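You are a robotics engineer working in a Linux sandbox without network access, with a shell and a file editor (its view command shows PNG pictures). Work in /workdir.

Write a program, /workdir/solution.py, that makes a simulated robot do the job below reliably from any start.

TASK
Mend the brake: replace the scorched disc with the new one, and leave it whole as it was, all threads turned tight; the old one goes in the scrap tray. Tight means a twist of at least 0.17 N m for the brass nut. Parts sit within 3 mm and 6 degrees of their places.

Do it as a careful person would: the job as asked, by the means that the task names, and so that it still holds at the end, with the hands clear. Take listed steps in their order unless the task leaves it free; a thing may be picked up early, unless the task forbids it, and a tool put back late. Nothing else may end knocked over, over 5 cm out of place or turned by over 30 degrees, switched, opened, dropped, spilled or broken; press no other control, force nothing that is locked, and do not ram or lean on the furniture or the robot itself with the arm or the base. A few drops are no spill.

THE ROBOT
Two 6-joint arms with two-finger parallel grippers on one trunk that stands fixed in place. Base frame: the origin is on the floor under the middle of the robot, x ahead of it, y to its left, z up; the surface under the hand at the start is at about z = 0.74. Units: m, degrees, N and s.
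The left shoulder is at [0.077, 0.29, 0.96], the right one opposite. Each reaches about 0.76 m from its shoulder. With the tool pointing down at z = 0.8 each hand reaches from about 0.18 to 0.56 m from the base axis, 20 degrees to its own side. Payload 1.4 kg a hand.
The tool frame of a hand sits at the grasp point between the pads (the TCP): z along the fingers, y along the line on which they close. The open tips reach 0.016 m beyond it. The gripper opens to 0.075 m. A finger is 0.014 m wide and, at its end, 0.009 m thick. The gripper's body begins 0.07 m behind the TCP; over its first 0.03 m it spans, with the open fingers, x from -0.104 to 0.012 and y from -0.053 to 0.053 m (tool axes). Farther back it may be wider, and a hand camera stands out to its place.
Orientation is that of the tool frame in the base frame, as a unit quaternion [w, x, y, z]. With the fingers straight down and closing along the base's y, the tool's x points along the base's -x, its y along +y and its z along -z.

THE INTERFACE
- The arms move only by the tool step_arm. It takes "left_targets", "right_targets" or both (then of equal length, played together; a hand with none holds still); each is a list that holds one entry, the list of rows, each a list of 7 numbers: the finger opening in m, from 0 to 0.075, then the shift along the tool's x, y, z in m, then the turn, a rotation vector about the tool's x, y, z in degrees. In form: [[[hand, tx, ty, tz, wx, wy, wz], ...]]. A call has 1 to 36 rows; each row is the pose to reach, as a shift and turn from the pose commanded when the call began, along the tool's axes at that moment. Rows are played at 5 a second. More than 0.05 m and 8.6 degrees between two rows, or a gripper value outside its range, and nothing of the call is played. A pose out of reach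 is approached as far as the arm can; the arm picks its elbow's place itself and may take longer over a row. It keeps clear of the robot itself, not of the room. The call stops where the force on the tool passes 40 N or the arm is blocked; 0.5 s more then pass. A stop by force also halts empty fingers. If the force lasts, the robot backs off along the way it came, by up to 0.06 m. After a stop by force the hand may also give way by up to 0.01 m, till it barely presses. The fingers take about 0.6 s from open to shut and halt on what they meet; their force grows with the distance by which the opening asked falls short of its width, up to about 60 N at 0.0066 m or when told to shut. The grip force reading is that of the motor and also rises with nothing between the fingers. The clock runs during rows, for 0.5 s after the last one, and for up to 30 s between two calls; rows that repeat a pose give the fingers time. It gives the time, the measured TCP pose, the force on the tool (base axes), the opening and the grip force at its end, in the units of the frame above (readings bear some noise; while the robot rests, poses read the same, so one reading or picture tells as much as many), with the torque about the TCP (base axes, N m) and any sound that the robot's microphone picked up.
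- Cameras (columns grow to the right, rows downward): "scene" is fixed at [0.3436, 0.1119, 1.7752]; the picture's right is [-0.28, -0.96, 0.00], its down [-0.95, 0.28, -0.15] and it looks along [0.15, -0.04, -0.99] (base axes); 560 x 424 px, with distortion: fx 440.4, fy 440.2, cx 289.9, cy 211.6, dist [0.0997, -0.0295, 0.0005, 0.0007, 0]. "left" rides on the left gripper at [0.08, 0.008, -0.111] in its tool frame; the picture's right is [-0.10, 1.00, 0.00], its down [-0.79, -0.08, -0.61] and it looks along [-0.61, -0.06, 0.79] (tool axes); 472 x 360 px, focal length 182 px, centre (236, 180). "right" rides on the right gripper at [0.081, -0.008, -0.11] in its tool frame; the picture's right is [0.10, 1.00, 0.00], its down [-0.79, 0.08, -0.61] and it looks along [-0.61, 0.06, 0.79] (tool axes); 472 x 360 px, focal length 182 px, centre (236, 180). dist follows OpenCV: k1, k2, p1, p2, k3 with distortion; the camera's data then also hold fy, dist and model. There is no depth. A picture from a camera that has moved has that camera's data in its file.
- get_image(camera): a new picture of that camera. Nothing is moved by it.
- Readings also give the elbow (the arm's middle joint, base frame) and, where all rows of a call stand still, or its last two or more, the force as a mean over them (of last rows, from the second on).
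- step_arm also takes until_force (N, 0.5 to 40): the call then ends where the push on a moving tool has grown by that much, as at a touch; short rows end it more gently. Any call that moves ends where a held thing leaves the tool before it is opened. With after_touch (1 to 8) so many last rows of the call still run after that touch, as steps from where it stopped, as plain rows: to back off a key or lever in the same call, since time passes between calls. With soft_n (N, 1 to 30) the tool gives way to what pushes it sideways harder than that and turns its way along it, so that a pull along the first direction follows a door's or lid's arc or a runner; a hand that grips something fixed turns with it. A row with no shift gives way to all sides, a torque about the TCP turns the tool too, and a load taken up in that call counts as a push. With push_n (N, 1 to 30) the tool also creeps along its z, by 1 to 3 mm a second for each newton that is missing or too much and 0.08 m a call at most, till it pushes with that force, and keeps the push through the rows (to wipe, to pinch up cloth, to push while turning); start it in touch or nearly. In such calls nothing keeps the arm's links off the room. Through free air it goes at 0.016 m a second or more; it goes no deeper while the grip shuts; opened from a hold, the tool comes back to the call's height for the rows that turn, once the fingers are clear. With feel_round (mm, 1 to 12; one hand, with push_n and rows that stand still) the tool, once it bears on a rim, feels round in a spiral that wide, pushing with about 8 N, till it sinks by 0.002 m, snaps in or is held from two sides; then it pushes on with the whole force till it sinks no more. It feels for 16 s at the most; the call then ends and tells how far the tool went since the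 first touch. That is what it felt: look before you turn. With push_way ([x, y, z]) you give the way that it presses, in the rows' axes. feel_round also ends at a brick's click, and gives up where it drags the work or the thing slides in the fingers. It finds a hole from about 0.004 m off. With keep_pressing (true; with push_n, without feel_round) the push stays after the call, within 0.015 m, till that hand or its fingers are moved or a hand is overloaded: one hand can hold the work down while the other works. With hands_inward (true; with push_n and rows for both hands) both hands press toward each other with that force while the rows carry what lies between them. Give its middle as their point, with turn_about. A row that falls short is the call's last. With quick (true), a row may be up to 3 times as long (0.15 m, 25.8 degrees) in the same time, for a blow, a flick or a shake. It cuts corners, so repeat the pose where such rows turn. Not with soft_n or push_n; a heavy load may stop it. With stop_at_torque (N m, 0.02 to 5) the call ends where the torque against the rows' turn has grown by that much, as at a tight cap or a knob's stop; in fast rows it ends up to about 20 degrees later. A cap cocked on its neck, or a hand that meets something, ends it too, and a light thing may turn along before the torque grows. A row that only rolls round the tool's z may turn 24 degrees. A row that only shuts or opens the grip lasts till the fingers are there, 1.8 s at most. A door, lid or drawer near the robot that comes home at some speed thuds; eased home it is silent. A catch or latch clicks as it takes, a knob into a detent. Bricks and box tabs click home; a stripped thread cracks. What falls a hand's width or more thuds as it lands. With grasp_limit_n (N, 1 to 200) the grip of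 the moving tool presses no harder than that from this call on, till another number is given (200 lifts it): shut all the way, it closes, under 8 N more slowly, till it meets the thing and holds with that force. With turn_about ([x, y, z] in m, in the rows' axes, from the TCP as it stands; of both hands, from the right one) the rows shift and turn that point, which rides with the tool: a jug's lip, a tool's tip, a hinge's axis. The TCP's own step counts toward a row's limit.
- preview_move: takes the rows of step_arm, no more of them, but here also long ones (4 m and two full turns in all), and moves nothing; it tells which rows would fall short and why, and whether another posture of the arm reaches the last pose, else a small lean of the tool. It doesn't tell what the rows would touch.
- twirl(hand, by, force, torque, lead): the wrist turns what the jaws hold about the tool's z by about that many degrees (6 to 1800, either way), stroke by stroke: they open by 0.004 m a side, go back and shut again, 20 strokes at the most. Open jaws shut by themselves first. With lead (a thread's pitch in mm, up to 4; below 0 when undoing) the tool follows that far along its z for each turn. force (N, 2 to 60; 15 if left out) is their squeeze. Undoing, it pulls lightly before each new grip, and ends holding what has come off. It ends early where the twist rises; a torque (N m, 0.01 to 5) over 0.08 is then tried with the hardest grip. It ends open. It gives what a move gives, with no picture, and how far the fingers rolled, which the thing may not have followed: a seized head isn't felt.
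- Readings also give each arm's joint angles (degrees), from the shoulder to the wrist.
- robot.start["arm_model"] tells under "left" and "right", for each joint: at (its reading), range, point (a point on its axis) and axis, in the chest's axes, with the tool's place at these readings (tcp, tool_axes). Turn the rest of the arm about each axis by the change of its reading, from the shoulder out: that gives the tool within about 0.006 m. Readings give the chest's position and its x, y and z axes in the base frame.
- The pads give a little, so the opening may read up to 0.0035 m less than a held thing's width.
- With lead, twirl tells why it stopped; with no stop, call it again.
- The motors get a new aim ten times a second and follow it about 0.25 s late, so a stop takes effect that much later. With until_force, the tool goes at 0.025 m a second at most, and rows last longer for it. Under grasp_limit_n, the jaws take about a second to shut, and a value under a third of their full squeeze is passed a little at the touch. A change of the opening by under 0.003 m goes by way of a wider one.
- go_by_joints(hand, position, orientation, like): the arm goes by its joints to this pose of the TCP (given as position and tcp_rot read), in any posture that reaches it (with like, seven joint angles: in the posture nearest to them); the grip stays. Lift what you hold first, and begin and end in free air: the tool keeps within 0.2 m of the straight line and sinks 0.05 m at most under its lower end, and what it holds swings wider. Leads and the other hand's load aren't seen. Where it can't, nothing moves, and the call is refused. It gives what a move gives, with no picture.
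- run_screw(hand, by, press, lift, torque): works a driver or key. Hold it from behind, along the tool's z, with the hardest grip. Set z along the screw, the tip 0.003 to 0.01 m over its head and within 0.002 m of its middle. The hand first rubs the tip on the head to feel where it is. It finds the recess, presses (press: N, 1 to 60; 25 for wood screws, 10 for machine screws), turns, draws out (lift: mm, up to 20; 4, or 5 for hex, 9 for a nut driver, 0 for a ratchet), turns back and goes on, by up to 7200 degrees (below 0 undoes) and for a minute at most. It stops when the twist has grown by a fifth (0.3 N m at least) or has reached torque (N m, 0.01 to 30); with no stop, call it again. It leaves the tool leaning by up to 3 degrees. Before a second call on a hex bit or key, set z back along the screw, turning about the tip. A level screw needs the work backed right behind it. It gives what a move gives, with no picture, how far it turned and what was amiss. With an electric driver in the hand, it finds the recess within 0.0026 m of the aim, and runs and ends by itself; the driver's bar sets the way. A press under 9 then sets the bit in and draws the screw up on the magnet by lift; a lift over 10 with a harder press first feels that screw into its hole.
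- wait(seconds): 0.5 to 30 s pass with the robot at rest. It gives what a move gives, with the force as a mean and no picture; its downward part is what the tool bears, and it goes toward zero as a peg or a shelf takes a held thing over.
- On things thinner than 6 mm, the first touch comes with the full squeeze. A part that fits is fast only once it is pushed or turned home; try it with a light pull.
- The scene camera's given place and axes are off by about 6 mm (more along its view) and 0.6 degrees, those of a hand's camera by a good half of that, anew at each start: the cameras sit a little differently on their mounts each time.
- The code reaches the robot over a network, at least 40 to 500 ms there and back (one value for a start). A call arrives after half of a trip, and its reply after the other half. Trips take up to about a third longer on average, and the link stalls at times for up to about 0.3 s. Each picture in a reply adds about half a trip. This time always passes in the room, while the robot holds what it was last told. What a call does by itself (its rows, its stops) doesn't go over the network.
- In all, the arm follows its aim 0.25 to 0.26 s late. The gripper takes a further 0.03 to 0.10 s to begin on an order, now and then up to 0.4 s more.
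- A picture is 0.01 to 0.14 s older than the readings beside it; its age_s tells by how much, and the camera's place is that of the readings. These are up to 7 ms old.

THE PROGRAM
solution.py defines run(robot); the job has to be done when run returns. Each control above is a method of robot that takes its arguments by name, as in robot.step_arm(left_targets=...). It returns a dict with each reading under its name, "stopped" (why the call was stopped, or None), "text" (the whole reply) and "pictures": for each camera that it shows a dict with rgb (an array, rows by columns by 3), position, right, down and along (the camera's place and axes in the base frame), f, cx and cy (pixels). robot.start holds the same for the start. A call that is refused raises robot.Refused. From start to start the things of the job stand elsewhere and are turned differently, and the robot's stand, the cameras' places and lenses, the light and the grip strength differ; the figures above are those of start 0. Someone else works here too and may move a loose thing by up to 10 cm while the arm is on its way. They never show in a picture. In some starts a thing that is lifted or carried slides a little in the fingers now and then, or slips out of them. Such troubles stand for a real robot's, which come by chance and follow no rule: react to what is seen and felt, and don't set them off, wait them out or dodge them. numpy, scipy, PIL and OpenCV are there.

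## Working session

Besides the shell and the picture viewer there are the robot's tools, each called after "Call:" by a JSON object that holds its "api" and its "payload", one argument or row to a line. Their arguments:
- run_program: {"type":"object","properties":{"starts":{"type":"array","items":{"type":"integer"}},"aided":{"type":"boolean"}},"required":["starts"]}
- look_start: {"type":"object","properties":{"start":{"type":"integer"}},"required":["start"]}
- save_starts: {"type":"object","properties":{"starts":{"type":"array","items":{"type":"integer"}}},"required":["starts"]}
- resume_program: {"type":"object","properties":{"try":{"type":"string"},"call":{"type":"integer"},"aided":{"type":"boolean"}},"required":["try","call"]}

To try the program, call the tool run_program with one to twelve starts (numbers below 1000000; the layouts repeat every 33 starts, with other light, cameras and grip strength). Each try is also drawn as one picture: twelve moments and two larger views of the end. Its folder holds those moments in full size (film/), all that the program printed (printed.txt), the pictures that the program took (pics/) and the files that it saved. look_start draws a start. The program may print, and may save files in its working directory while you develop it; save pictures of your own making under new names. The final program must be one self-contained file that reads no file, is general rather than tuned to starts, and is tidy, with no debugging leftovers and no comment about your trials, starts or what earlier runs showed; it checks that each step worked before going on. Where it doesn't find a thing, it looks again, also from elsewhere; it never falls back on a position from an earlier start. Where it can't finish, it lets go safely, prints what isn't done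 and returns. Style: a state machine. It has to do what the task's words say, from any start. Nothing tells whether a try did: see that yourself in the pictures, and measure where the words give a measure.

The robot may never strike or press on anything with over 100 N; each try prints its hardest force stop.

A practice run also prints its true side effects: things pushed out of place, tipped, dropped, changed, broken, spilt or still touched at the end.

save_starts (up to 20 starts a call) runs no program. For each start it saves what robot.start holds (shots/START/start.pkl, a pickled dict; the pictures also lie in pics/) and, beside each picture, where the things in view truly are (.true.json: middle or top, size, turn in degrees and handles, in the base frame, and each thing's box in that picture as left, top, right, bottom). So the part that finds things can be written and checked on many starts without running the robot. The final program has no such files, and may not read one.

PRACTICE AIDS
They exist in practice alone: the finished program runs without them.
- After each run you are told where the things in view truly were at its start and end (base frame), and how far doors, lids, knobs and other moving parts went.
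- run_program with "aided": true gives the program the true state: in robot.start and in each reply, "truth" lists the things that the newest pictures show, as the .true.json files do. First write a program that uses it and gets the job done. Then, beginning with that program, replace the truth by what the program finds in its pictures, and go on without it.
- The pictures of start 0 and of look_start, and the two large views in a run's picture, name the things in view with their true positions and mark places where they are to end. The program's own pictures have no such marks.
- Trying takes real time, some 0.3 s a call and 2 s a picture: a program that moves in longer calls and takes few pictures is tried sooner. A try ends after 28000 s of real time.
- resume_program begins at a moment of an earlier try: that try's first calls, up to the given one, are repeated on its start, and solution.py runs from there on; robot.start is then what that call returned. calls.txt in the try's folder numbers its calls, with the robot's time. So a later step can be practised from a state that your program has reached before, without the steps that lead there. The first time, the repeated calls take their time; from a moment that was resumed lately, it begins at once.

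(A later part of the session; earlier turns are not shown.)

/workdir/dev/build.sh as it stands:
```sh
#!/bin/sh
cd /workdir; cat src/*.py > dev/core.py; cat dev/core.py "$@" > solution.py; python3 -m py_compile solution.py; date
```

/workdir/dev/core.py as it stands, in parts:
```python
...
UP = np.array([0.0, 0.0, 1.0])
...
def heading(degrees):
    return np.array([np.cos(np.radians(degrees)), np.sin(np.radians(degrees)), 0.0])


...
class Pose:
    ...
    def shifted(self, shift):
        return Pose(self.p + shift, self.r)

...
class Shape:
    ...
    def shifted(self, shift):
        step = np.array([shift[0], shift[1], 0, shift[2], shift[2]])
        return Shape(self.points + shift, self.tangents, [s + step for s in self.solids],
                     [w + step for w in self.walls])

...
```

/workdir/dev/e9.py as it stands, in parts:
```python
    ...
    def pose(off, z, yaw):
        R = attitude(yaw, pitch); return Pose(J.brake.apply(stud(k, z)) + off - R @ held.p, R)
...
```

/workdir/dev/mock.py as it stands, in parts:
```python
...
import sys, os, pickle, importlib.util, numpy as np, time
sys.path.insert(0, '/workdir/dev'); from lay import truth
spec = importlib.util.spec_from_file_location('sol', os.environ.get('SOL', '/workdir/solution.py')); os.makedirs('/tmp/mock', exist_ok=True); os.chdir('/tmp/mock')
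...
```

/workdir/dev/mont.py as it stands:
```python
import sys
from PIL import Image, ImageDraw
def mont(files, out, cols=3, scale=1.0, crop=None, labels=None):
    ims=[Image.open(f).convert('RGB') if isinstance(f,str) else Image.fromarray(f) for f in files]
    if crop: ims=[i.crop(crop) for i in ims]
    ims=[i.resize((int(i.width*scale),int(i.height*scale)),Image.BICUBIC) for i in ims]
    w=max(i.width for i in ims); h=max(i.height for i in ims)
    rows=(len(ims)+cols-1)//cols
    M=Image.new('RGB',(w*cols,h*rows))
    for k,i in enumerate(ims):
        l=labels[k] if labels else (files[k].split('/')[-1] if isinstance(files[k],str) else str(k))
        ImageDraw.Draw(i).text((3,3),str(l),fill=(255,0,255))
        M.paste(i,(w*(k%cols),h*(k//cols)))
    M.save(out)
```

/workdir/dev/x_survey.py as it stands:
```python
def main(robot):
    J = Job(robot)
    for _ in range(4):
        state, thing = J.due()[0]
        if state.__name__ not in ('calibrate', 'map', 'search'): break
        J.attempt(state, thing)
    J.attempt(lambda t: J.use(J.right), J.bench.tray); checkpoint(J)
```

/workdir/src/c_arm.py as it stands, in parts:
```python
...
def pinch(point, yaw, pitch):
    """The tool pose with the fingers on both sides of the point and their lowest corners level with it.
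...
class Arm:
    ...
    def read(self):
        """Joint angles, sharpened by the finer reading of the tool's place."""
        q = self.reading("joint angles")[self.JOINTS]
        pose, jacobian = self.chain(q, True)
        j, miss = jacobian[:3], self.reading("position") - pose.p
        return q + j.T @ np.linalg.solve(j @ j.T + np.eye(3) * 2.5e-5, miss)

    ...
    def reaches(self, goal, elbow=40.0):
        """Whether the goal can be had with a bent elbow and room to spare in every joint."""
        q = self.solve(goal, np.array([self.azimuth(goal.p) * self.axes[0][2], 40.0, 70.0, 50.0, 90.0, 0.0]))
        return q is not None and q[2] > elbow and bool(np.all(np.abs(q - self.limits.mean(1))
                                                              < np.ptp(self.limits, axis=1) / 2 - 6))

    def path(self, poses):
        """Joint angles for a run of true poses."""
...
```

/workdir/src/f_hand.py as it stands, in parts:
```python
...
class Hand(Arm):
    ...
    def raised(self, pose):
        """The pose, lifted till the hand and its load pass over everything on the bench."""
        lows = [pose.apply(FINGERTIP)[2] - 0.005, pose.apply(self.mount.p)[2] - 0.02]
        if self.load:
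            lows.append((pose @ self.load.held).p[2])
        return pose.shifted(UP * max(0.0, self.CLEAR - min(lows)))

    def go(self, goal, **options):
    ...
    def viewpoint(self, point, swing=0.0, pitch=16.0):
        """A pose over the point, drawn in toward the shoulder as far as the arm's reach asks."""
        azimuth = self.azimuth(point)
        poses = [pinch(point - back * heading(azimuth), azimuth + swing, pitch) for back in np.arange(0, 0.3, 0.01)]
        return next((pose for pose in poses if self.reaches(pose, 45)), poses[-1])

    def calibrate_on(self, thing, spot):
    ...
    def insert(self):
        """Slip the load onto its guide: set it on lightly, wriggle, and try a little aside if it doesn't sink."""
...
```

```bash
cd /workdir && cat > dev/sub.py <<'E'
def sub(p, *pairs):
    p='/workdir/src/'+p if '/' not in p else p
    s=open(p).read()
    for a,b in pairs:
        assert s.count(a)==1, (s.count(a), a)
        s=s.replace(a,b)
    open(p,'w').write(s)
E
python3 - <<'E'
import sys; sys.path.insert(0,'/workdir/dev')
from sub import sub
sub('f_hand.py', ('''        return pose.shifted(UP * max(0.0, self.CLEAR - min(lows)))
''','''        return self.drawn_in(pose.shifted(UP * max(0.0, self.CLEAR - min(lows))), 0.02, 32)

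    def drawn_in(self, pose, most, elbow):
        """The pose, drawn toward the shoulder as far as the arm's reach asks."""
        poses = (pose.shifted(-back * heading(self.azimuth(pose.p))) for back in np.linspace(0, most, 30))
        return next((pose for pose in poses if self.reaches(pose, elbow)), pose)
'''),
('''        """A pose over the point, drawn in toward the shoulder as far as the arm's reach asks."""
        azimuth = self.azimuth(point)
        poses = [pinch(point - back * heading(azimuth), azimuth + swing, pitch) for back in np.arange(0, 0.3, 0.01)]
        return next((pose for pose in poses if self.reaches(pose, 45)), poses[-1])
''','''        return self.drawn_in(pinch(point, self.azimuth(point) + swing, pitch), 0.3, 45)
'''))
E
dev/build.sh dev/log.py dev/x_survey.py
```

```text
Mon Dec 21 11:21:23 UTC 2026
```

Call:
{"api": "run_program", "payload": {
  "starts": [6,23,24,16,29,13,15,31,19,17,5,26],
  "aided": true
}}

```text
start 6: the program crashed; ended at 37 s after 14 calls; force stops 0; side effects: none; picture: runs/012_start6/film.png
truly, at the start (base frame, m): new disc middle [0.618, -0.083, 0.744], turned 139.0 degrees; end plate middle [0.505, 0.11, 0.788], turned -90.0 degrees; brass nut middle [0.544, 0.11, 0.798], turned -90.0 degrees; brass nut middle [0.486, 0.144, 0.798], turned -90.0 degrees; brass nut middle [0.486, 0.076, 0.798], turned -90.0 degrees; scrap tray top [0.444, -0.05, 0.744], turned 25.0 degrees; scrap tray middle [0.444, -0.05, 0.754], turned 25.0 degrees; brake body middle [0.505, 0.11, 0.767], turned -90.0 degrees; steel cycloid disc middle [0.434, -0.449, 0.744], turned -55.0 degrees; output flange middle [0.535, -0.43, 0.769], turned -80.0 degrees
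truly, at the end (base frame, m): new disc middle [0.618, -0.083, 0.744], turned 139.0 degrees; end plate middle [0.505, 0.11, 0.788], turned -90.0 degrees; brass nut middle [0.544, 0.11, 0.798], turned -90.0 degrees; brass nut middle [0.486, 0.144, 0.798], turned -90.0 degrees; brass nut middle [0.486, 0.076, 0.798], turned -90.0 degrees; scrap tray top [0.444, -0.05, 0.744], turned 25.0 degrees; steel cycloid disc middle [0.434, -0.449, 0.744], turned -55.0 degrees; bronze cycloid disc middle [0.435, -0.549, 0.744], turned -75.0 degrees; output flange middle [0.535, -0.43, 0.769], turned -80.0 degrees; brake body middle [0.505, 0.11, 0.767], turned -90.0 degrees; eccentric cam middle [0.525, -0.5, 0.744], turned 20.0 degrees; eccentric cam middle [0.525, -0.56, 0.744], turned -50.0 degrees
calibrate: the left arm does not reach [0.431 0.022 0.964]
calibrate: the left arm does not reach [0.428 0.024 0.965]
calibrate: the left arm does not reach [0.428 0.024 0.965]
calibrate: the left arm does not reach [0.429 0.024 0.965]
Traceback (most recent call last):
  File "solution.py", line 1476, in run
    try: main(robot)
         ~~~~^^^^^^^
  File "solution.py", line 1484, in main
    J.attempt(lambda t: J.use(J.right), J.bench.tray); checkpoint(J)
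    ~~~~~~~~~^^^^^^^^^^^^^^^^^^^^^^^^^^^^^^^^^^^^^^^^
  File "solution.py", line 1451, in attempt
    say('=====', state.__name__, thing.name, 'real %.0f' % (time.time() - T0)); checkpoint(self); _attempt(self, state, thing)
                                                                                                  ~~~~~~~~^^^^^^^^^^^^^^^^^^^^
  File "solution.py", line 1252, in attempt
    state(thing)
    ~~~~~^^^^^^^
  File "solution.py", line 1484, in <lambda>
    J.attempt(lambda t: J.use(J.right), J.bench.tray); checkpoint(J)
                        ~~~~~^^^^^^^^^
  File "solution.py", line 1275, in use
    if hand is self.right and not hand.calibrated and not hand.calibrate_on(self.bench.tray, self.bench.tray.pose.p):
                                                                                             ^^^^^^^^^^^^^^^^^^^^^^
AttributeError: 'NoneType' object has no attribute 'p'

start 23: the program ran to its end; ended at 127 s after 43 calls; force stops 0; side effects: none; picture: runs/012_start23/film.png
truly, at the start (base frame, m): new disc middle [0.475, -0.017, 0.744], turned -156.0 degrees; end plate middle [0.555, 0.11, 0.788], turned -90.0 degrees; brass nut middle [0.594, 0.11, 0.798], turned -90.0 degrees; brass nut middle [0.536, 0.144, 0.798], turned -90.0 degrees; brass nut middle [0.536, 0.076, 0.798], turned -90.0 degrees; scrap tray top [0.582, -0.203, 0.744], turned -82.0 degrees; brake body middle [0.555, 0.11, 0.767], turned -90.0 degrees; scrap tray middle [0.582, -0.203, 0.754], turned -82.0 degrees; steel cycloid disc middle [0.484, -0.449, 0.744], turned -55.0 degrees
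truly, at the end (base frame, m): new disc middle [0.475, -0.017, 0.744], turned -156.0 degrees; end plate middle [0.555, 0.11, 0.788], turned -90.0 degrees; brass nut middle [0.594, 0.11, 0.798], turned -90.0 degrees; brass nut middle [0.536, 0.144, 0.798], turned -90.0 degrees; brass nut middle [0.536, 0.076, 0.798], turned -90.0 degrees; scrap tray top [0.582, -0.203, 0.744], turned -82.0 degrees; scrap tray middle [0.582, -0.203, 0.754], turned -82.0 degrees; output flange middle [0.585, -0.43, 0.769], turned -80.0 degrees; steel cycloid disc middle [0.484, -0.449, 0.744], turned -55.0 degrees; door lever middle [0.189, 0.572, 1.021], turned to -0.0 degrees (shut 0.0, open 40.0); brake body middle [0.555, 0.11, 0.767], turned -90.0 degrees; reducer cover middle [0.69, -0.52, 0.75], turned -86.0 degrees
truly, parts that move: door lever turns from 0 (shut) to 40 (open) degrees: -0 at the start, -0 to -0 on the way, -0 at the end
<lambda>: the right hand does not find the scrap tray

start 24: the program crashed; ended at 69 s after 22 calls; force stops 0; side effects: none; picture: runs/012_start24/film.png
truly, at the start (base frame, m): new disc middle [0.693, 0.056, 0.744], turned -101.0 degrees; end plate middle [0.505, 0.11, 0.788], turned -90.0 degrees; brass nut middle [0.544, 0.11, 0.798], turned -90.0 degrees; brass nut middle [0.486, 0.144, 0.798], turned -90.0 degrees; brass nut middle [0.486, 0.076, 0.798], turned -90.0 degrees; scrap tray top [0.62, -0.067, 0.744], turned -103.0 degrees; brake body middle [0.505, 0.11, 0.767], turned -90.0 degrees; scrap tray middle [0.62, -0.067, 0.754], turned -103.0 degrees
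truly, at the end (base frame, m): new disc middle [0.693, 0.056, 0.744], turned -101.0 degrees; end plate middle [0.505, 0.11, 0.788], turned -90.0 degrees; brass nut middle [0.544, 0.11, 0.798], turned -90.0 degrees; brass nut middle [0.486, 0.144, 0.798], turned -90.0 degrees; brass nut middle [0.486, 0.076, 0.798], turned -90.0 degrees; scrap tray top [0.62, -0.067, 0.744], turned -103.0 degrees; steel cycloid disc middle [0.434, -0.449, 0.744], turned -55.0 degrees; bronze cycloid disc middle [0.435, -0.549, 0.744], turned -75.0 degrees; output flange middle [0.535, -0.43, 0.769], turned -80.0 degrees; brake body middle [0.505, 0.11, 0.767], turned -90.0 degrees; eccentric cam middle [0.525, -0.5, 0.744], turned 20.0 degrees; eccentric cam middle [0.525, -0.56, 0.744], turned -50.0 degrees
calibrate: the left arm does not reach [0.561 0.093 0.916]
calibrate: the left arm does not reach [0.563 0.09  0.913]
calibrate: the left arm does not reach [0.561 0.091 0.912]
calibrate: the left arm does not reach [0.56  0.091 0.914]
Traceback (most recent call last):
  File "solution.py", line 1476, in run
    try: main(robot)
         ~~~~^^^^^^^
  File "solution.py", line 1484, in main
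    J.attempt(lambda t: J.use(J.right), J.bench.tray); checkpoint(J)
    ~~~~~~~~~^^^^^^^^^^^^^^^^^^^^^^^^^^^^^^^^^^^^^^^^
  File "solution.py", line 1451, in attempt
    say('=====', state.__name__, thing.name, 'real %.0f' % (time.time() - T0)); checkpoint(self); _attempt(self, state, thing)
                                                                                                  ~~~~~~~~^^^^^^^^^^^^^^^^^^^^
  File "solution.py", line 1252, in attempt
    state(thing)
    ~~~~~^^^^^^^
  File "solution.py", line 1484, in <lambda>
    J.attempt(lambda t: J.use(J.right), J.bench.tray); checkpoint(J)
                        ~~~~~^^^^^^^^^
  File "solution.py", line 1275, in use
    if hand is self.right and not hand.calibrated and not hand.calibrate_on(self.bench.tray, self.bench.tray.pose.p):
                                                                                             ^^^^^^^^^^^^^^^^^^^^^^
AttributeError: 'NoneType' object has no attribute 'p'

start 16: the program crashed; ended at 158 s after 50 calls; force stops 0; side effects: none; picture: runs/012_start16/film.png
truly, at the start (base frame, m): new disc middle [0.64, 0.056, 0.744], turned -151.0 degrees; end plate middle [0.555, 0.16, 0.788], turned -90.0 degrees; brass nut middle [0.594, 0.16, 0.798], turned -90.0 degrees; brass nut middle [0.535, 0.194, 0.798], turned -90.0 degrees; brass nut middle [0.535, 0.126, 0.798], turned -90.0 degrees; scrap tray top [0.541, -0.152, 0.744], turned -72.0 degrees; brake body middle [0.555, 0.16, 0.767], turned -90.0 degrees; scrap tray middle [0.541, -0.152, 0.754], turned -72.0 degrees
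truly, at the end (base frame, m): new disc middle [0.64, 0.056, 0.744], turned -151.0 degrees; end plate middle [0.555, 0.16, 0.788], turned -90.0 degrees; brass nut middle [0.594, 0.16, 0.798], turned -90.0 degrees; brass nut middle [0.535, 0.194, 0.798], turned -90.0 degrees; brass nut middle [0.535, 0.126, 0.798], turned -90.0 degrees; scrap tray top [0.541, -0.152, 0.744], turned -72.0 degrees; steel cycloid disc middle [0.484, -0.399, 0.744], turned -55.0 degrees; bronze cycloid disc middle [0.485, -0.499, 0.744], turned -75.0 degrees; brake body middle [0.555, 0.16, 0.767], turned -90.0 degrees; output flange middle [0.585, -0.38, 0.769], turned -80.0 degrees; eccentric cam middle [0.575, -0.45, 0.744], turned 20.0 degrees; eccentric cam middle [0.575, -0.51, 0.744], turned -50.0 degrees
calibrate: the left arm does not reach [0.555 0.112 0.913]
calibrate: the left arm does not reach [0.557 0.111 0.915]
calibrate: the left arm does not reach [0.538 0.095 0.858]
calibrate: the left arm does not reach [ 0.382 -0.049  0.965]
Traceback (most recent call last):
  File "solution.py", line 1476, in run
    try: main(robot)
         ~~~~^^^^^^^
  File "solution.py", line 1484, in main
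    J.attempt(lambda t: J.use(J.right), J.bench.tray); checkpoint(J)
    ~~~~~~~~~^^^^^^^^^^^^^^^^^^^^^^^^^^^^^^^^^^^^^^^^
  File "solution.py", line 1451, in attempt
    say('=====', state.__name__, thing.name, 'real %.0f' % (time.time() - T0)); checkpoint(self); _attempt(self, state, thing)
                                                                                                  ~~~~~~~~^^^^^^^^^^^^^^^^^^^^
  File "solution.py", line 1252, in attempt
    state(thing)
    ~~~~~^^^^^^^
  File "solution.py", line 1484, in <lambda>
    J.attempt(lambda t: J.use(J.right), J.bench.tray); checkpoint(J)
                        ~~~~~^^^^^^^^^
  File "solution.py", line 1275, in use
    if hand is self.right and not hand.calibrated and not hand.calibrate_on(self.bench.tray, self.bench.tray.pose.p):
                                                                                             ^^^^^^^^^^^^^^^^^^^^^^
AttributeError: 'NoneType' object has no attribute 'p'

start 29: the program crashed; ended at 325 s after 102 calls; force stops 0; side effects: none; picture: runs/012_start29/film.png
truly, at the start (base frame, m): new disc middle [0.561, 0.056, 0.744], turned 152.0 degrees; end plate middle [0.555, 0.21, 0.788], turned -90.0 degrees; brass nut middle [0.594, 0.21, 0.798], turned -90.0 degrees; brass nut middle [0.536, 0.244, 0.798], turned -90.0 degrees; brass nut middle [0.536, 0.176, 0.798], turned -90.0 degrees; scrap tray top [0.601, -0.064, 0.744], turned -101.0 degrees; brake body middle [0.555, 0.21, 0.767], turned -90.0 degrees; scrap tray middle [0.601, -0.064, 0.754], turned -101.0 degrees; steel cycloid disc middle [0.484, -0.349, 0.744], turned -55.0 degrees
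truly, at the end (base frame, m): new disc middle [0.561, 0.056, 0.744], turned 152.0 degrees; end plate middle [0.555, 0.21, 0.788], turned -90.0 degrees; brass nut middle [0.594, 0.21, 0.798], turned -90.0 degrees; brass nut middle [0.536, 0.244, 0.798], turned -90.0 degrees; brass nut middle [0.536, 0.176, 0.798], turned -90.0 degrees; scrap tray top [0.601, -0.064, 0.744], turned -101.0 degrees; bronze cycloid disc middle [0.485, -0.449, 0.744], turned -75.0 degrees; steel cycloid disc middle [0.484, -0.349, 0.744], turned -55.0 degrees; brake body middle [0.555, 0.21, 0.767], turned -90.0 degrees; output flange middle [0.585, -0.33, 0.769], turned -80.0 degrees; reducer base middle [0.545, -0.6, 0.761], turned -90.0 degrees
calibrate: the brake is not in sight
calibrate: the brake is not in sight
calibrate: the brake is not in sight
calibrate: the brake is not in sight
Traceback (most recent call last):
  File "solution.py", line 1476, in run
    try: main(robot)
         ~~~~^^^^^^^
  File "solution.py", line 1484, in main
    J.attempt(lambda t: J.use(J.right), J.bench.tray); checkpoint(J)
    ~~~~~~~~~^^^^^^^^^^^^^^^^^^^^^^^^^^^^^^^^^^^^^^^^
  File "solution.py", line 1451, in attempt
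    say('=====', state.__name__, thing.name, 'real %.0f' % (time.time() - T0)); checkpoint(self); _attempt(self, state, thing)
                                                                                                  ~~~~~~~~^^^^^^^^^^^^^^^^^^^^
  File "solution.py", line 1252, in attempt
    state(thing)
    ~~~~~^^^^^^^
  File "solution.py", line 1484, in <lambda>
    J.attempt(lambda t: J.use(J.right), J.bench.tray); checkpoint(J)
                        ~~~~~^^^^^^^^^
  File "solution.py", line 1275, in use
    if hand is self.right and not hand.calibrated and not hand.calibrate_on(self.bench.tray, self.bench.tray.pose.p):
                                                                                             ^^^^^^^^^^^^^^^^^^^^^^
AttributeError: 'NoneType' object has no attribute 'p'

start 13: the program ran to its end; ended at 111 s after 43 calls; force stops 0; side effects: none; picture: runs/012_start13/film.png
truly, at the start (base frame, m): new disc middle [0.446, 0.167, 0.744], turned -5.0 degrees; end plate middle [0.555, 0.16, 0.788], turned -90.0 degrees; brass nut middle [0.594, 0.16, 0.798], turned -90.0 degrees; brass nut middle [0.535, 0.194, 0.798], turned -90.0 degrees; brass nut middle [0.535, 0.126, 0.798], turned -90.0 degrees; scrap tray top [0.498, -0.026, 0.744], turned 106.0 degrees; brake body middle [0.555, 0.16, 0.767], turned -90.0 degrees; scrap tray middle [0.498, -0.026, 0.754], turned 106.0 degrees
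truly, at the end (base frame, m): new disc middle [0.446, 0.167, 0.744], turned -5.0 degrees; end plate middle [0.555, 0.16, 0.788], turned -90.0 degrees; brass nut middle [0.594, 0.16, 0.798], turned -90.0 degrees; brass nut middle [0.535, 0.194, 0.798], turned -90.0 degrees; brass nut middle [0.535, 0.126, 0.798], turned -90.0 degrees; scrap tray top [0.498, -0.026, 0.744], turned 106.0 degrees; scrap tray middle [0.498, -0.026, 0.754], turned 106.0 degrees; brake body middle [0.555, 0.16, 0.767], turned -90.0 degrees; brake leaflet middle [0.803, 0.051, 0.873], turned -97.0 degrees; output flange middle [0.585, -0.38, 0.769], turned -80.0 degrees; steel cycloid disc middle [0.484, -0.399, 0.744], turned -55.0 degrees; eccentric cam middle [0.575, -0.45, 0.744], turned 20.0 degrees
truly, parts that move: door lever turns from 0 (shut) to 40 (open) degrees: -0 at the start, -0 to -0 on the way, -0 at the end
<lambda>: the right hand does not find the scrap tray

start 15: the program ran to its end; ended at 221 s after 75 calls; force stops 0; side effects: none; picture: runs/012_start15/film.png
truly, at the start (base frame, m): new disc middle [0.283, 0.126, 0.744], turned -157.0 degrees; end plate middle [0.405, 0.16, 0.788], turned -90.0 degrees; brass nut middle [0.444, 0.16, 0.798], turned -90.0 degrees; brass nut middle [0.386, 0.194, 0.798], turned -90.0 degrees; brass nut middle [0.386, 0.126, 0.798], turned -90.0 degrees; scrap tray top [0.371, -0.053, 0.744], turned -69.0 degrees; scrap tray middle [0.371, -0.053, 0.754], turned -69.0 degrees; brake body middle [0.405, 0.16, 0.767], turned -90.0 degrees; door lever middle [0.039, 0.622, 1.021], turned to -0.0 degrees (shut 0.0, open 40.0); steel cycloid disc middle [0.334, -0.399, 0.744], turned -55.0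 degrees; output flange middle [0.435, -0.38, 0.769], turned -80.0 degrees
truly, at the end (base frame, m): new disc middle [0.283, 0.126, 0.744], turned -157.0 degrees; end plate middle [0.405, 0.16, 0.788], turned -90.0 degrees; brass nut middle [0.444, 0.16, 0.798], turned -90.0 degrees; brass nut middle [0.386, 0.194, 0.798], turned -90.0 degrees; brass nut middle [0.386, 0.126, 0.798], turned -90.0 degrees; scrap tray top [0.371, -0.053, 0.744], turned -69.0 degrees; brake body middle [0.405, 0.16, 0.767], turned -90.0 degrees; steel cycloid disc middle [0.334, -0.399, 0.744], turned -55.0 degrees; bronze cycloid disc middle [0.335, -0.499, 0.744], turned -75.0 degrees; output flange middle [0.435, -0.38, 0.769], turned -80.0 degrees; eccentric cam middle [0.425, -0.45, 0.744], turned 20.0 degrees; eccentric cam middle [0.425, -0.51, 0.744], turned -50.0 degrees; scrap tray middle [0.371, -0.053, 0.754], turned -69.0 degrees; reducer base middle [0.395, -0.65, 0.761], turned -90.0 degrees; reducer cover middle [0.54, -0.47, 0.75], turned -86.0 degrees; ball bearing middle [0.525, -0.61, 0.745], turned 180.0 degrees
truly, parts that move: door lever turns from 0 (shut) to 40 (open) degrees: -0 at the start, -0 to -0 on the way, -0 at the end
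calibrate: the left arm was stopped: out of reach
calibrate: the left arm was stopped: out of reach
calibrate: the left arm was stopped: out of reach
calibrate: the left arm was stopped: out of reach
<lambda>: the left arm was stopped: out of reach

start 31: the program ran to its end; ended at 114 s after 41 calls; force stops 0; side effects: none; picture: runs/012_start31/film.png
truly, at the start (base frame, m): new disc middle [0.434, -0.212, 0.744], turned -104.0 degrees; end plate middle [0.505, 0.11, 0.788], turned -90.0 degrees; brass nut middle [0.544, 0.11, 0.798], turned -90.0 degrees; brass nut middle [0.486, 0.144, 0.798], turned -90.0 degrees; brass nut middle [0.486, 0.076, 0.798], turned -90.0 degrees; scrap tray top [0.542, -0.054, 0.744], turned -68.0 degrees; brake body middle [0.505, 0.11, 0.767], turned -90.0 degrees; scrap tray middle [0.542, -0.054, 0.754], turned -68.0 degrees
truly, at the end (base frame, m): new disc middle [0.434, -0.212, 0.744], turned -104.0 degrees; end plate middle [0.505, 0.11, 0.788], turned -90.0 degrees; brass nut middle [0.544, 0.11, 0.798], turned -90.0 degrees; brass nut middle [0.486, 0.144, 0.798], turned -90.0 degrees; brass nut middle [0.486, 0.076, 0.798], turned -90.0 degrees; scrap tray top [0.542, -0.054, 0.744], turned -68.0 degrees; scrap tray middle [0.542, -0.054, 0.754], turned -68.0 degrees; brake body middle [0.505, 0.11, 0.767], turned -90.0 degrees; output flange middle [0.535, -0.43, 0.769], turned -80.0 degrees; brake leaflet middle [0.875, 0.082, 0.873], turned -101.0 degrees; steel cycloid disc middle [0.434, -0.449, 0.744], turned -55.0 degrees
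truly, parts that move: door lever turns from 0 (shut) to 40 (open) degrees: -0 at the start, -0 to -0 on the way, -0 at the end
<lambda>: the right hand does not find the scrap tray

start 19: the program crashed; ended at 320 s after 102 calls; force stops 0; side effects: none; picture: runs/012_start19/film.png
truly, at the start (base frame, m): new disc middle [0.412, -0.106, 0.744], turned -99.0 degrees; end plate middle [0.505, 0.16, 0.788], turned -90.0 degrees; brass nut middle [0.544, 0.16, 0.798], turned -90.0 degrees; brass nut middle [0.486, 0.194, 0.798], turned -90.0 degrees; brass nut middle [0.486, 0.126, 0.798], turned -90.0 degrees; scrap tray top [0.538, -0.068, 0.744], turned 28.0 degrees; door lever middle [0.139, 0.622, 1.021], turned to -0.0 degrees (shut 0.0, open 40.0); scrap tray middle [0.538, -0.068, 0.754], turned 28.0 degrees; brake body middle [0.505, 0.16, 0.767], turned -90.0 degrees; door middle [-0.15, 0.622, 0.999], turned to 0.0 degrees (shut 0.0, open 100.0)
truly, at the end (base frame, m): new disc middle [0.412, -0.106, 0.744], turned -99.0 degrees; end plate middle [0.505, 0.16, 0.788], turned -90.0 degrees; brass nut middle [0.544, 0.16, 0.798], turned -90.0 degrees; brass nut middle [0.486, 0.194, 0.798], turned -90.0 degrees; brass nut middle [0.486, 0.126, 0.798], turned -90.0 degrees; scrap tray top [0.538, -0.068, 0.744], turned 28.0 degrees; steel cycloid disc middle [0.434, -0.399, 0.744], turned -55.0 degrees; bronze cycloid disc middle [0.435, -0.499, 0.744], turned -75.0 degrees; brake body middle [0.505, 0.16, 0.767], turned -90.0 degrees; output flange middle [0.535, -0.38, 0.769], turned -80.0 degrees; eccentric cam middle [0.525, -0.45, 0.744], turned 20.0 degrees; eccentric cam middle [0.525, -0.51, 0.744], turned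 -50.0 degrees; reducer base middle [0.495, -0.65, 0.761], turned -90.0 degrees
truly, parts that move: door lever turns from 0 (shut) to 40 (open) degrees: -0 at the start, -0 to -0 on the way, -0 at the end; door turns from 0 (shut) to 100 (open) degrees: 0 at the start, 0 to 0 on the way, 0 at the end
calibrate: the brake is not in sight
calibrate: the brake is not in sight
calibrate: the brake is not in sight
calibrate: the brake is not in sight
Traceback (most recent call last):
  File "solution.py", line 1476, in run
    try: main(robot)
         ~~~~^^^^^^^
  File "solution.py", line 1484, in main
    J.attempt(lambda t: J.use(J.right), J.bench.tray); checkpoint(J)
    ~~~~~~~~~^^^^^^^^^^^^^^^^^^^^^^^^^^^^^^^^^^^^^^^^
  File "solution.py", line 1451, in attempt
    say('=====', state.__name__, thing.name, 'real %.0f' % (time.time() - T0)); checkpoint(self); _attempt(self, state, thing)
                                                                                                  ~~~~~~~~^^^^^^^^^^^^^^^^^^^^
  File "solution.py", line 1252, in attempt
    state(thing)
    ~~~~~^^^^^^^
  File "solution.py", line 1484, in <lambda>
    J.attempt(lambda t: J.use(J.right), J.bench.tray); checkpoint(J)
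                        ~~~~~^^^^^^^^^
  File "solution.py", line 1275, in use
    if hand is self.right and not hand.calibrated and not hand.calibrate_on(self.bench.tray, self.bench.tray.pose.p):
                                                                                             ^^^^^^^^^^^^^^^^^^^^^^
AttributeError: 'NoneType' object has no attribute 'p'

start 17: the program crashed; ended at 37 s after 14 calls; force stops 0; side effects: none; picture: runs/012_start17/film.png
truly, at the start (base frame, m): new disc middle [0.575, -0.056, 0.744], turned -121.0 degrees; end plate middle [0.505, 0.11, 0.788], turned -90.0 degrees; brass nut middle [0.544, 0.11, 0.798], turned -90.0 degrees; brass nut middle [0.486, 0.144, 0.798], turned -90.0 degrees; brass nut middle [0.486, 0.076, 0.798], turned -90.0 degrees; scrap tray top [0.637, -0.186, 0.744], turned -79.0 degrees; brake body middle [0.505, 0.11, 0.767], turned -90.0 degrees; scrap tray middle [0.637, -0.186, 0.754], turned -79.0 degrees; door lever middle [0.139, 0.572, 1.021], turned to -0.0 degrees (shut 0.0, open 40.0); steel cycloid disc middle [0.434, -0.449, 0.744], turned -55.0 degrees; output flange middle [0.535, -0.43, 0.769], turned -80.0 degrees
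truly, at the end (base frame, m): new disc middle [0.575, -0.056, 0.744], turned -121.0 degrees; end plate middle [0.505, 0.11, 0.788], turned -90.0 degrees; brass nut middle [0.544, 0.11, 0.798], turned -90.0 degrees; brass nut middle [0.486, 0.144, 0.798], turned -90.0 degrees; brass nut middle [0.486, 0.076, 0.798], turned -90.0 degrees; scrap tray top [0.637, -0.186, 0.744], turned -79.0 degrees; door lever middle [0.139, 0.572, 1.021], turned to -0.0 degrees (shut 0.0, open 40.0); steel cycloid disc middle [0.434, -0.449, 0.744], turned -55.0 degrees; bronze cycloid disc middle [0.435, -0.549, 0.744], turned -75.0 degrees; output flange middle [0.535, -0.43, 0.769], turned -80.0 degrees; brake body middle [0.505, 0.11, 0.767], turned -90.0 degrees; eccentric cam middle [0.525, -0.5, 0.744], turned 20.0 degrees; eccentric cam middle [0.525, -0.56, 0.744], turned -50.0 degrees
truly, parts that move: door lever turns from 0 (shut) to 40 (open) degrees: -0 at the start, -0 to -0 on the way, -0 at the end
calibrate: the left arm does not reach [0.439 0.001 0.961]
calibrate: the left arm does not reach [ 0.407 -0.008  0.961]
calibrate: the left arm does not reach [0.428 0.023 0.965]
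calibrate: the left arm does not reach [0.428 0.022 0.964]
Traceback (most recent call last):
  File "solution.py", line 1476, in run
    try: main(robot)
         ~~~~^^^^^^^
  File "solution.py", line 1484, in main
    J.attempt(lambda t: J.use(J.right), J.bench.tray); checkpoint(J)
    ~~~~~~~~~^^^^^^^^^^^^^^^^^^^^^^^^^^^^^^^^^^^^^^^^
  File "solution.py", line 1451, in attempt
    say('=====', state.__name__, thing.name, 'real %.0f' % (time.time() - T0)); checkpoint(self); _attempt(self, state, thing)
                                                                                                  ~~~~~~~~^^^^^^^^^^^^^^^^^^^^
  File "solution.py", line 1252, in attempt
    state(thing)
    ~~~~~^^^^^^^
  File "solution.py", line 1484, in <lambda>
    J.attempt(lambda t: J.use(J.right), J.bench.tray); checkpoint(J)
                        ~~~~~^^^^^^^^^
  File "solution.py", line 1275, in use
    if hand is self.right and not hand.calibrated and not hand.calibrate_on(self.bench.tray, self.bench.tray.pose.p):
                                                                                             ^^^^^^^^^^^^^^^^^^^^^^
AttributeError: 'NoneType' object has no attribute 'p'

start 5: the program crashed; ended at 43 s after 14 calls; force stops 0; side effects: none; picture: runs/012_start5/film.png
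truly, at the start (base frame, m): new disc middle [0.402, 0.104, 0.744], turned -139.0 degrees; end plate middle [0.455, 0.21, 0.788], turned -90.0 degrees; brass nut middle [0.494, 0.21, 0.798], turned -90.0 degrees; brass nut middle [0.436, 0.244, 0.798], turned -90.0 degrees; brass nut middle [0.436, 0.176, 0.798], turned -90.0 degrees; scrap tray top [0.42, -0.038, 0.744], turned -107.0 degrees; brake body middle [0.455, 0.21, 0.767], turned -90.0 degrees; scrap tray middle [0.42, -0.038, 0.754], turned -107.0 degrees; steel cycloid disc middle [0.384, -0.349, 0.744], turned -55.0 degrees; output flange middle [0.485, -0.33, 0.769], turned -80.0 degrees
truly, at the end (base frame, m): new disc middle [0.402, 0.104, 0.744], turned -139.0 degrees; end plate middle [0.455, 0.21, 0.788], turned -90.0 degrees; brass nut middle [0.494, 0.21, 0.798], turned -90.0 degrees; brass nut middle [0.436, 0.244, 0.798], turned -90.0 degrees; brass nut middle [0.436, 0.176, 0.798], turned -90.0 degrees; scrap tray top [0.42, -0.038, 0.744], turned -107.0 degrees; bronze cycloid disc middle [0.385, -0.449, 0.744], turned -75.0 degrees; steel cycloid disc middle [0.384, -0.349, 0.744], turned -55.0 degrees; brake body middle [0.455, 0.21, 0.767], turned -90.0 degrees; eccentric cam middle [0.475, -0.4, 0.744], turned 20.0 degrees; eccentric cam middle [0.475, -0.46, 0.744], turned -50.0 degrees; output flange middle [0.485, -0.33, 0.769], turned -80.0 degrees; reducer base middle [0.445, -0.6, 0.761], turned -90.0 degrees; reducer cover middle [0.59, -0.42, 0.75], turned -86.0 degrees; scrap tray middle [0.42, -0.038, 0.754], turned -107.0 degrees; ball bearing middle [0.575, -0.56, 0.745], turned 180.0 degrees
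calibrate: the left arm does not reach [ 0.425 -0.003  0.958]
calibrate: the left arm does not reach [ 0.427 -0.004  0.959]
calibrate: the left arm does not reach [ 0.429 -0.007  0.959]
calibrate: the left arm does not reach [ 0.426 -0.005  0.961]
Traceback (most recent call last):
  File "solution.py", line 1476, in run
    try: main(robot)
         ~~~~^^^^^^^
  File "solution.py", line 1484, in main
    J.attempt(lambda t: J.use(J.right), J.bench.tray); checkpoint(J)
    ~~~~~~~~~^^^^^^^^^^^^^^^^^^^^^^^^^^^^^^^^^^^^^^^^
  File "solution.py", line 1451, in attempt
    say('=====', state.__name__, thing.name, 'real %.0f' % (time.time() - T0)); checkpoint(self); _attempt(self, state, thing)
                                                                                                  ~~~~~~~~^^^^^^^^^^^^^^^^^^^^
  File "solution.py", line 1252, in attempt
    state(thing)
    ~~~~~^^^^^^^
  File "solution.py", line 1484, in <lambda>
    J.attempt(lambda t: J.use(J.right), J.bench.tray); checkpoint(J)
                        ~~~~~^^^^^^^^^
  File "solution.py", line 1275, in use
    if hand is self.right and not hand.calibrated and not hand.calibrate_on(self.bench.tray, self.bench.tray.pose.p):
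                                                                                             ^^^^^^^^^^^^^^^^^^^^^^
AttributeError: 'NoneType' object has no attribute 'p'

start 26: the program ran to its end; ended at 184 s after 71 calls; force stops 0; side effects: none; picture: runs/012_start26/film.png
truly, at the start (base frame, m): new disc middle [0.626, 0.125, 0.744], turned -179.0 degrees; end plate middle [0.455, 0.16, 0.788], turned -90.0 degrees; brass nut middle [0.494, 0.16, 0.798], turned -90.0 degrees; brass nut middle [0.435, 0.194, 0.798], turned -90.0 degrees; brass nut middle [0.435, 0.126, 0.798], turned -90.0 degrees; scrap tray top [0.501, 0.005, 0.744], turned 103.0 degrees; brake body middle [0.455, 0.16, 0.767], turned -90.0 degrees; scrap tray middle [0.501, 0.005, 0.754], turned 103.0 degrees
truly, at the end (base frame, m): new disc middle [0.626, 0.125, 0.744], turned -179.0 degrees; end plate middle [0.455, 0.16, 0.788], turned -90.0 degrees; brass nut middle [0.494, 0.16, 0.798], turned -90.0 degrees; brass nut middle [0.435, 0.194, 0.798], turned -90.0 degrees; brass nut middle [0.435, 0.126, 0.798], turned -90.0 degrees; scrap tray top [0.501, 0.005, 0.744], turned 103.0 degrees; scrap tray middle [0.501, 0.005, 0.754], turned 103.0 degrees; brake body middle [0.455, 0.16, 0.767], turned -90.0 degrees; brake leaflet middle [0.838, 0.05, 0.873], turned -87.0 degrees; output flange middle [0.485, -0.38, 0.769], turned -80.0 degrees; steel cycloid disc middle [0.384, -0.399, 0.744], turned -55.0 degrees; eccentric cam middle [0.475, -0.45, 0.744], turned 20.0 degrees
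truly, parts that move: door lever turns from 0 (shut) to 40 (open) degrees: -0 at the start, -0 to -0 on the way, -0 at the end
calibrate: the left arm was stopped: out of reach
<lambda>: the right hand does not find the scrap tray
```

```bash
cd /workdir && cut -c1-200 runs/012_start23/dev.txt | grep -v truth; grep -h ">>" runs/012_start15/dev.txt runs/012_start26/dev.txt | cut -c1-250 | head; python3 -c "
import sys; sys.path.insert(0,'dev')
from mont import mont
import glob
fs=[sorted(glob.glob(f'runs/012_start{n}/pics/*left.png'))[1] for n in (6,24,16,29,19,17,5,15,23)]
mont(fs,'pics/m.png',cols=3,labels=fs)"
```

```text
-1 ===== calibrate brake real 1
1 rest<use t 5.4 r [ 223.2 -413.1  978.8] y-35 [-0.7  1.4 -2.2  0.5  0.7  0.1] F [-2.2, 2.9, -1.8] Mz -0.03 op 0.0752 0.0 
2 overviews<calibrate t 8.5 l [368.3 128.9 975.8] y-5 [ 0.6 -1.3 -1.1 -0.1 -0.  -0.4] F [-4.7, 1.1, -1.4] Mz 0.06 op 0.075 0.1 
4 calibrate_on<<genexpr> t 14.9 l [556.  354.9 914.9] y6 [-1.6  2.8  1.6  0.1  0.2  0.3] F [-8.7, -1.6, -2.4] Mz 0.04 op 0.075 0.1 
6 calibrate_on<<genexpr> t 22.5 l [519.5 113.2 914.3] y-22 [-2.5 -3.1  0.9 -0.2  0.1 -0.3] F [-8.6, 2.6, -2.9] Mz 0.01 op 0.075 0.0 
7  cal 1 q [0.26 0.25 0.7  0.71] miss 0.00 549.8 113.1 740.0 y-0.1 t0.0 off [ 0.   0.1  0.1  1.5  0.9 -0.4] sag -1.9 play 0.14
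8 calibrate_on<<genexpr> t 28.7 l [534.4 120.1 870.4] y-21 [-1.6  1.7 -2.9  0.3  0.5  0.2] F [0.9, -0.8, 0.8] Mz -0.05 op 0.075 0.2 
9  cal 2 q [0.69 0.69] miss 0.12 550.7 112.2 740.0 y-1.1 t0.0 off [-0.   0.4  0.2  1.1  0.7 -1.3] sag -4.0 play 0.14
10 calibrate_on<<genexpr> t 34.2 l [539.7 120.2 860.8] y-71 [ 0.3 -0.3  2.4  0.  -0.1  0.2] F [-8.4, 1.7, -2.0] Mz 0.07 op 0.075 0.0 
11  cal 3 q [0.65 0.65] miss 0.42 550.1 114.0 740.0 y1.0 t0.0 off [-0.   0.2  0.2  1.4  1.4  0.7] sag -2.6 play 0.11
12 calibrate_on<<genexpr> t 39.7 l [521.  130.4 852.7] y-110 [-1.4  2.  -5.5  0.2  0.5  0.4] F [7.4, -0.7, 0.5] Mz 0.04 op 0.075 0.0 
13  cal 4 q [0.66 0.66] miss 0.67 550.4 114.2 740.0 y0.9 t0.0 off [ 0.   0.2 -0.1  1.5  1.5  0.7] sag -1.3 play 0.12
14 calibrate_on<<genexpr> t 46.8 l [543.9 118.1 853.4] y-21 [-0.   1.4 -4.9  0.2  0.6 -0.2] F [6.4, -1.8, -0.3] Mz -0.04 op 0.075 0.0 
15  cal 5 q [0.63 0.63] miss 0.64 548.7 114.6 740.0 y0.9 t0.0 off [ 0.  -0.4  1.3  0.8  1.5  0.6] sag -2.5 play 0.12
16 calibrate_on<<genexpr> t 52.4 l [535.7 115.2 862.1] y29 [ 1.  -0.7  3.7 -0.2 -0.4  0.1] F [-8.1, 4.2, -0.6] Mz -0.05 op 0.075 0.1 
17  cal 6 q [0.66 0.66] miss 0.73 548.9 114.2 740.0 y0.7 t0.0 off [-0.  -0.4  1.2  0.9  1.3  0.5] sag -2.5 play 0.14
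18 calibrate_on<<genexpr> t 58.0 l [517.9 121.5 858.6] y69 [-0.7 -0.3  0.4  0.1 -0.1 -0.3] F [5.7, -3.0, 1.1] Mz -0.04 op 0.075 0.1 
19  cal 7 q [0.67 0.67] miss 0.78 549.3 113.7 740.0 y0.6 t0.0 off [ 0.  -0.3  1.1  0.8  1.1  0.3] sag -2.7 play 0.15
19 ===== map brake real 87
20 overviews<map t 65.1 l [368.  131.5 976.8] y-5 [ 0.2  1.3 -0.   0.  -0.2  0.4] F [4.1, -2.4, 2.2] Mz 0.08 op 0.075 0.0 
21  discover scrap tray False q [0.34] None
21  discover new disc True q [0.88] 467.6 -11.3 738.7 y-14.2 t0.2
22 overviews<map t 70.4 l [338.4 280.5 976.2] y5 [-1.   0.5 -0.  -0.   0.1 -0.1] F [4.8, -0.3, 1.2] Mz 0.02 op 0.075 0.1 
23  discover scrap tray True q [0.57] 568.1 -189.2 737.3 y8.4 t1.3
24 overviews<map t 75.7 l [269.3 119.5 975.3] y-20 [-1.2 -0.3 -0.9  0.4  0.3 -0.1] F [-3.4, 2.0, -2.2] Mz -0.07 op 0.075 0.1 
26 overviews<map t 80.1 l [329.3  31.2 976.8] y-35 [ 1.5 -0.4 -0.2 -0.1 -0.   0.2] F [-3.8, 3.9, -2.5] Mz 0.05 op 0.075 0.0 
27 ===== <lambda> scrap tray real 111
28 rest<use t 86.1 l [259.6 300.2 981.8] y-0 [-0.7  0.1  0.8  0.1 -0.4 -0.1] F [2.3, -0.8, 1.9] Mz 0.04 op 0.075 0.1 
29 calibrate_on<use t 92.1 r [ 563.4 -191.   870. ] y12 [-0.3 -0.8  0.6 -0.  -0.3 -0.1] F [-6.5, -1.4, -0.7] Mz -0.03 op 0.0752 0.0 
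30  cal 1 q [0.69 0.77] miss 0.00 591.6 -202.6 740.0 y5.9 t0.0 off [ 0.   0.  -0.  -0.2  1.  -0.5] sag 1.1 play 0.14
31 calibrate_on<use t 96.8 r [ 582.4 -206.5  849.1] y10 [ 5.4 -1.3  3.7  0.1 -1.  -0.1] F [-7.1, -2.1, 0.3] Mz 0.04 op 0.0752 0.0 
32  cal 2 q [0.77 0.77] miss 0.14 591.0 -203.9 740.0 y4.6 t0.0 off [ 0.  -0.1  0.  -0.1  1.4  0.7] sag 1.5 play 0.16
33 calibrate_on<use t 101.8 r [ 578.4 -204.   849.4] y-40 [ 1.3 -1.4  4.2 -0.4 -0.3  0. ] F [-8.9, -2.5, -0.8] Mz 0.05 op 0.0752 0.0 
34  cal 3 q [0.56 0.58] miss 1.09 594.3 -202.0 740.0 y5.2 t0.0 off [ 0.   0.8 -0.7 -0.5  1.  -0. ] sag -1.8 play 0.17
35 calibrate_on<use t 106.8 r [ 548.  -205.7  838.1] y-79 [-4.9  0.2 -7.5 -0.1  1.5  0.3] F [9.5, 2.2, 0.1] Mz 0.07 op 0.0752 0.0 
36  cal 4 q [0.57 0.57] miss 1.70 593.0 -200.6 740.0 y4.5 t0.0 off [-0.   0.7 -1.1  0.1  0.9  0.7] sag 1.6 play 0.12
37 calibrate_on<use t 113.8 r [ 586.7 -202.4  840. ] y10 [ 0.5 -0.4 -3.9  0.1  0.2 -0.2] F [6.1, 1.7, -1.0] Mz -0.06 op 0.0752 0.0 
38  cal 5 q [0.67 0.67] miss 1.81 589.7 -202.6 740.0 y4.7 t0.0 off [-0.  -0.4 -0.7  1.1  1.1  0.4] sag 9.6 play 0.14
39 calibrate_on<use t 119.2 r [ 581.8 -208.9  849.8] y60 [ 4.8 -0.2  4.6  0.2 -1.1 -0.1] F [-0.1, -0.2, 0.1] Mz -0.02 op 0.0752 0.0 
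40  cal 6 q [0.63 0.6 ] miss 2.20 587.6 -201.3 740.0 y5.0 t0.0 off [-0.  -1.  -0.2  1.1  0.7  0.4] sag 10.7 play 0.19
41 calibrate_on<use t 124.3 r [ 544.1 -214.   841.3] y100 [-3.5 -1.6 -4.2 -0.2  1.  -0.3] F [6.3, -0.2, -0.3] Mz -0.06 op 0.0752 0.1 
42 !!!!! <lambda>: the right hand does not find the scrap tray
43 withdraw<recover t 127.0 r [ 548.8 -210.7  850. ] y101 [ 2.8  0.6  4.6  0.  -0.7  0.1] F [4.3, 0.9, -0.3] Mz -0.06 op 0.0752 0.1 
18    >> step_arm left hand out of reach, approached as far as the arm can: row 11 (row 11: the arm would meet the robot's body; short by 0.019 m and 1.0 degrees)
36    >> step_arm left hand out of reach, approached as far as the arm can: row 11 (row 11: the arm would meet the robot's body; short by 0.025 m and 1.0 degrees)
54    >> step_arm left hand out of reach, approached as far as the arm can: row 10 (row 10: the arm would meet the robot's body; short by 0.011 m and 0.0 degrees)
72    >> step_arm left hand out of reach, approached as far as the arm can: row 11 (row 11: the arm would meet the robot's body; short by 0.022 m and 1.0 degrees)
74    >> step_arm left hand out of reach, approached as far as the arm can: row 2 (row 2: the arm would meet the robot's body; short by 0.019 m and 5.0 degrees)
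18    >> step_arm left hand out of reach, approached as far as the arm can: row 13 (row 13: the arm would meet the robot's body; short by 0.004 m and 0.0 degrees)
```

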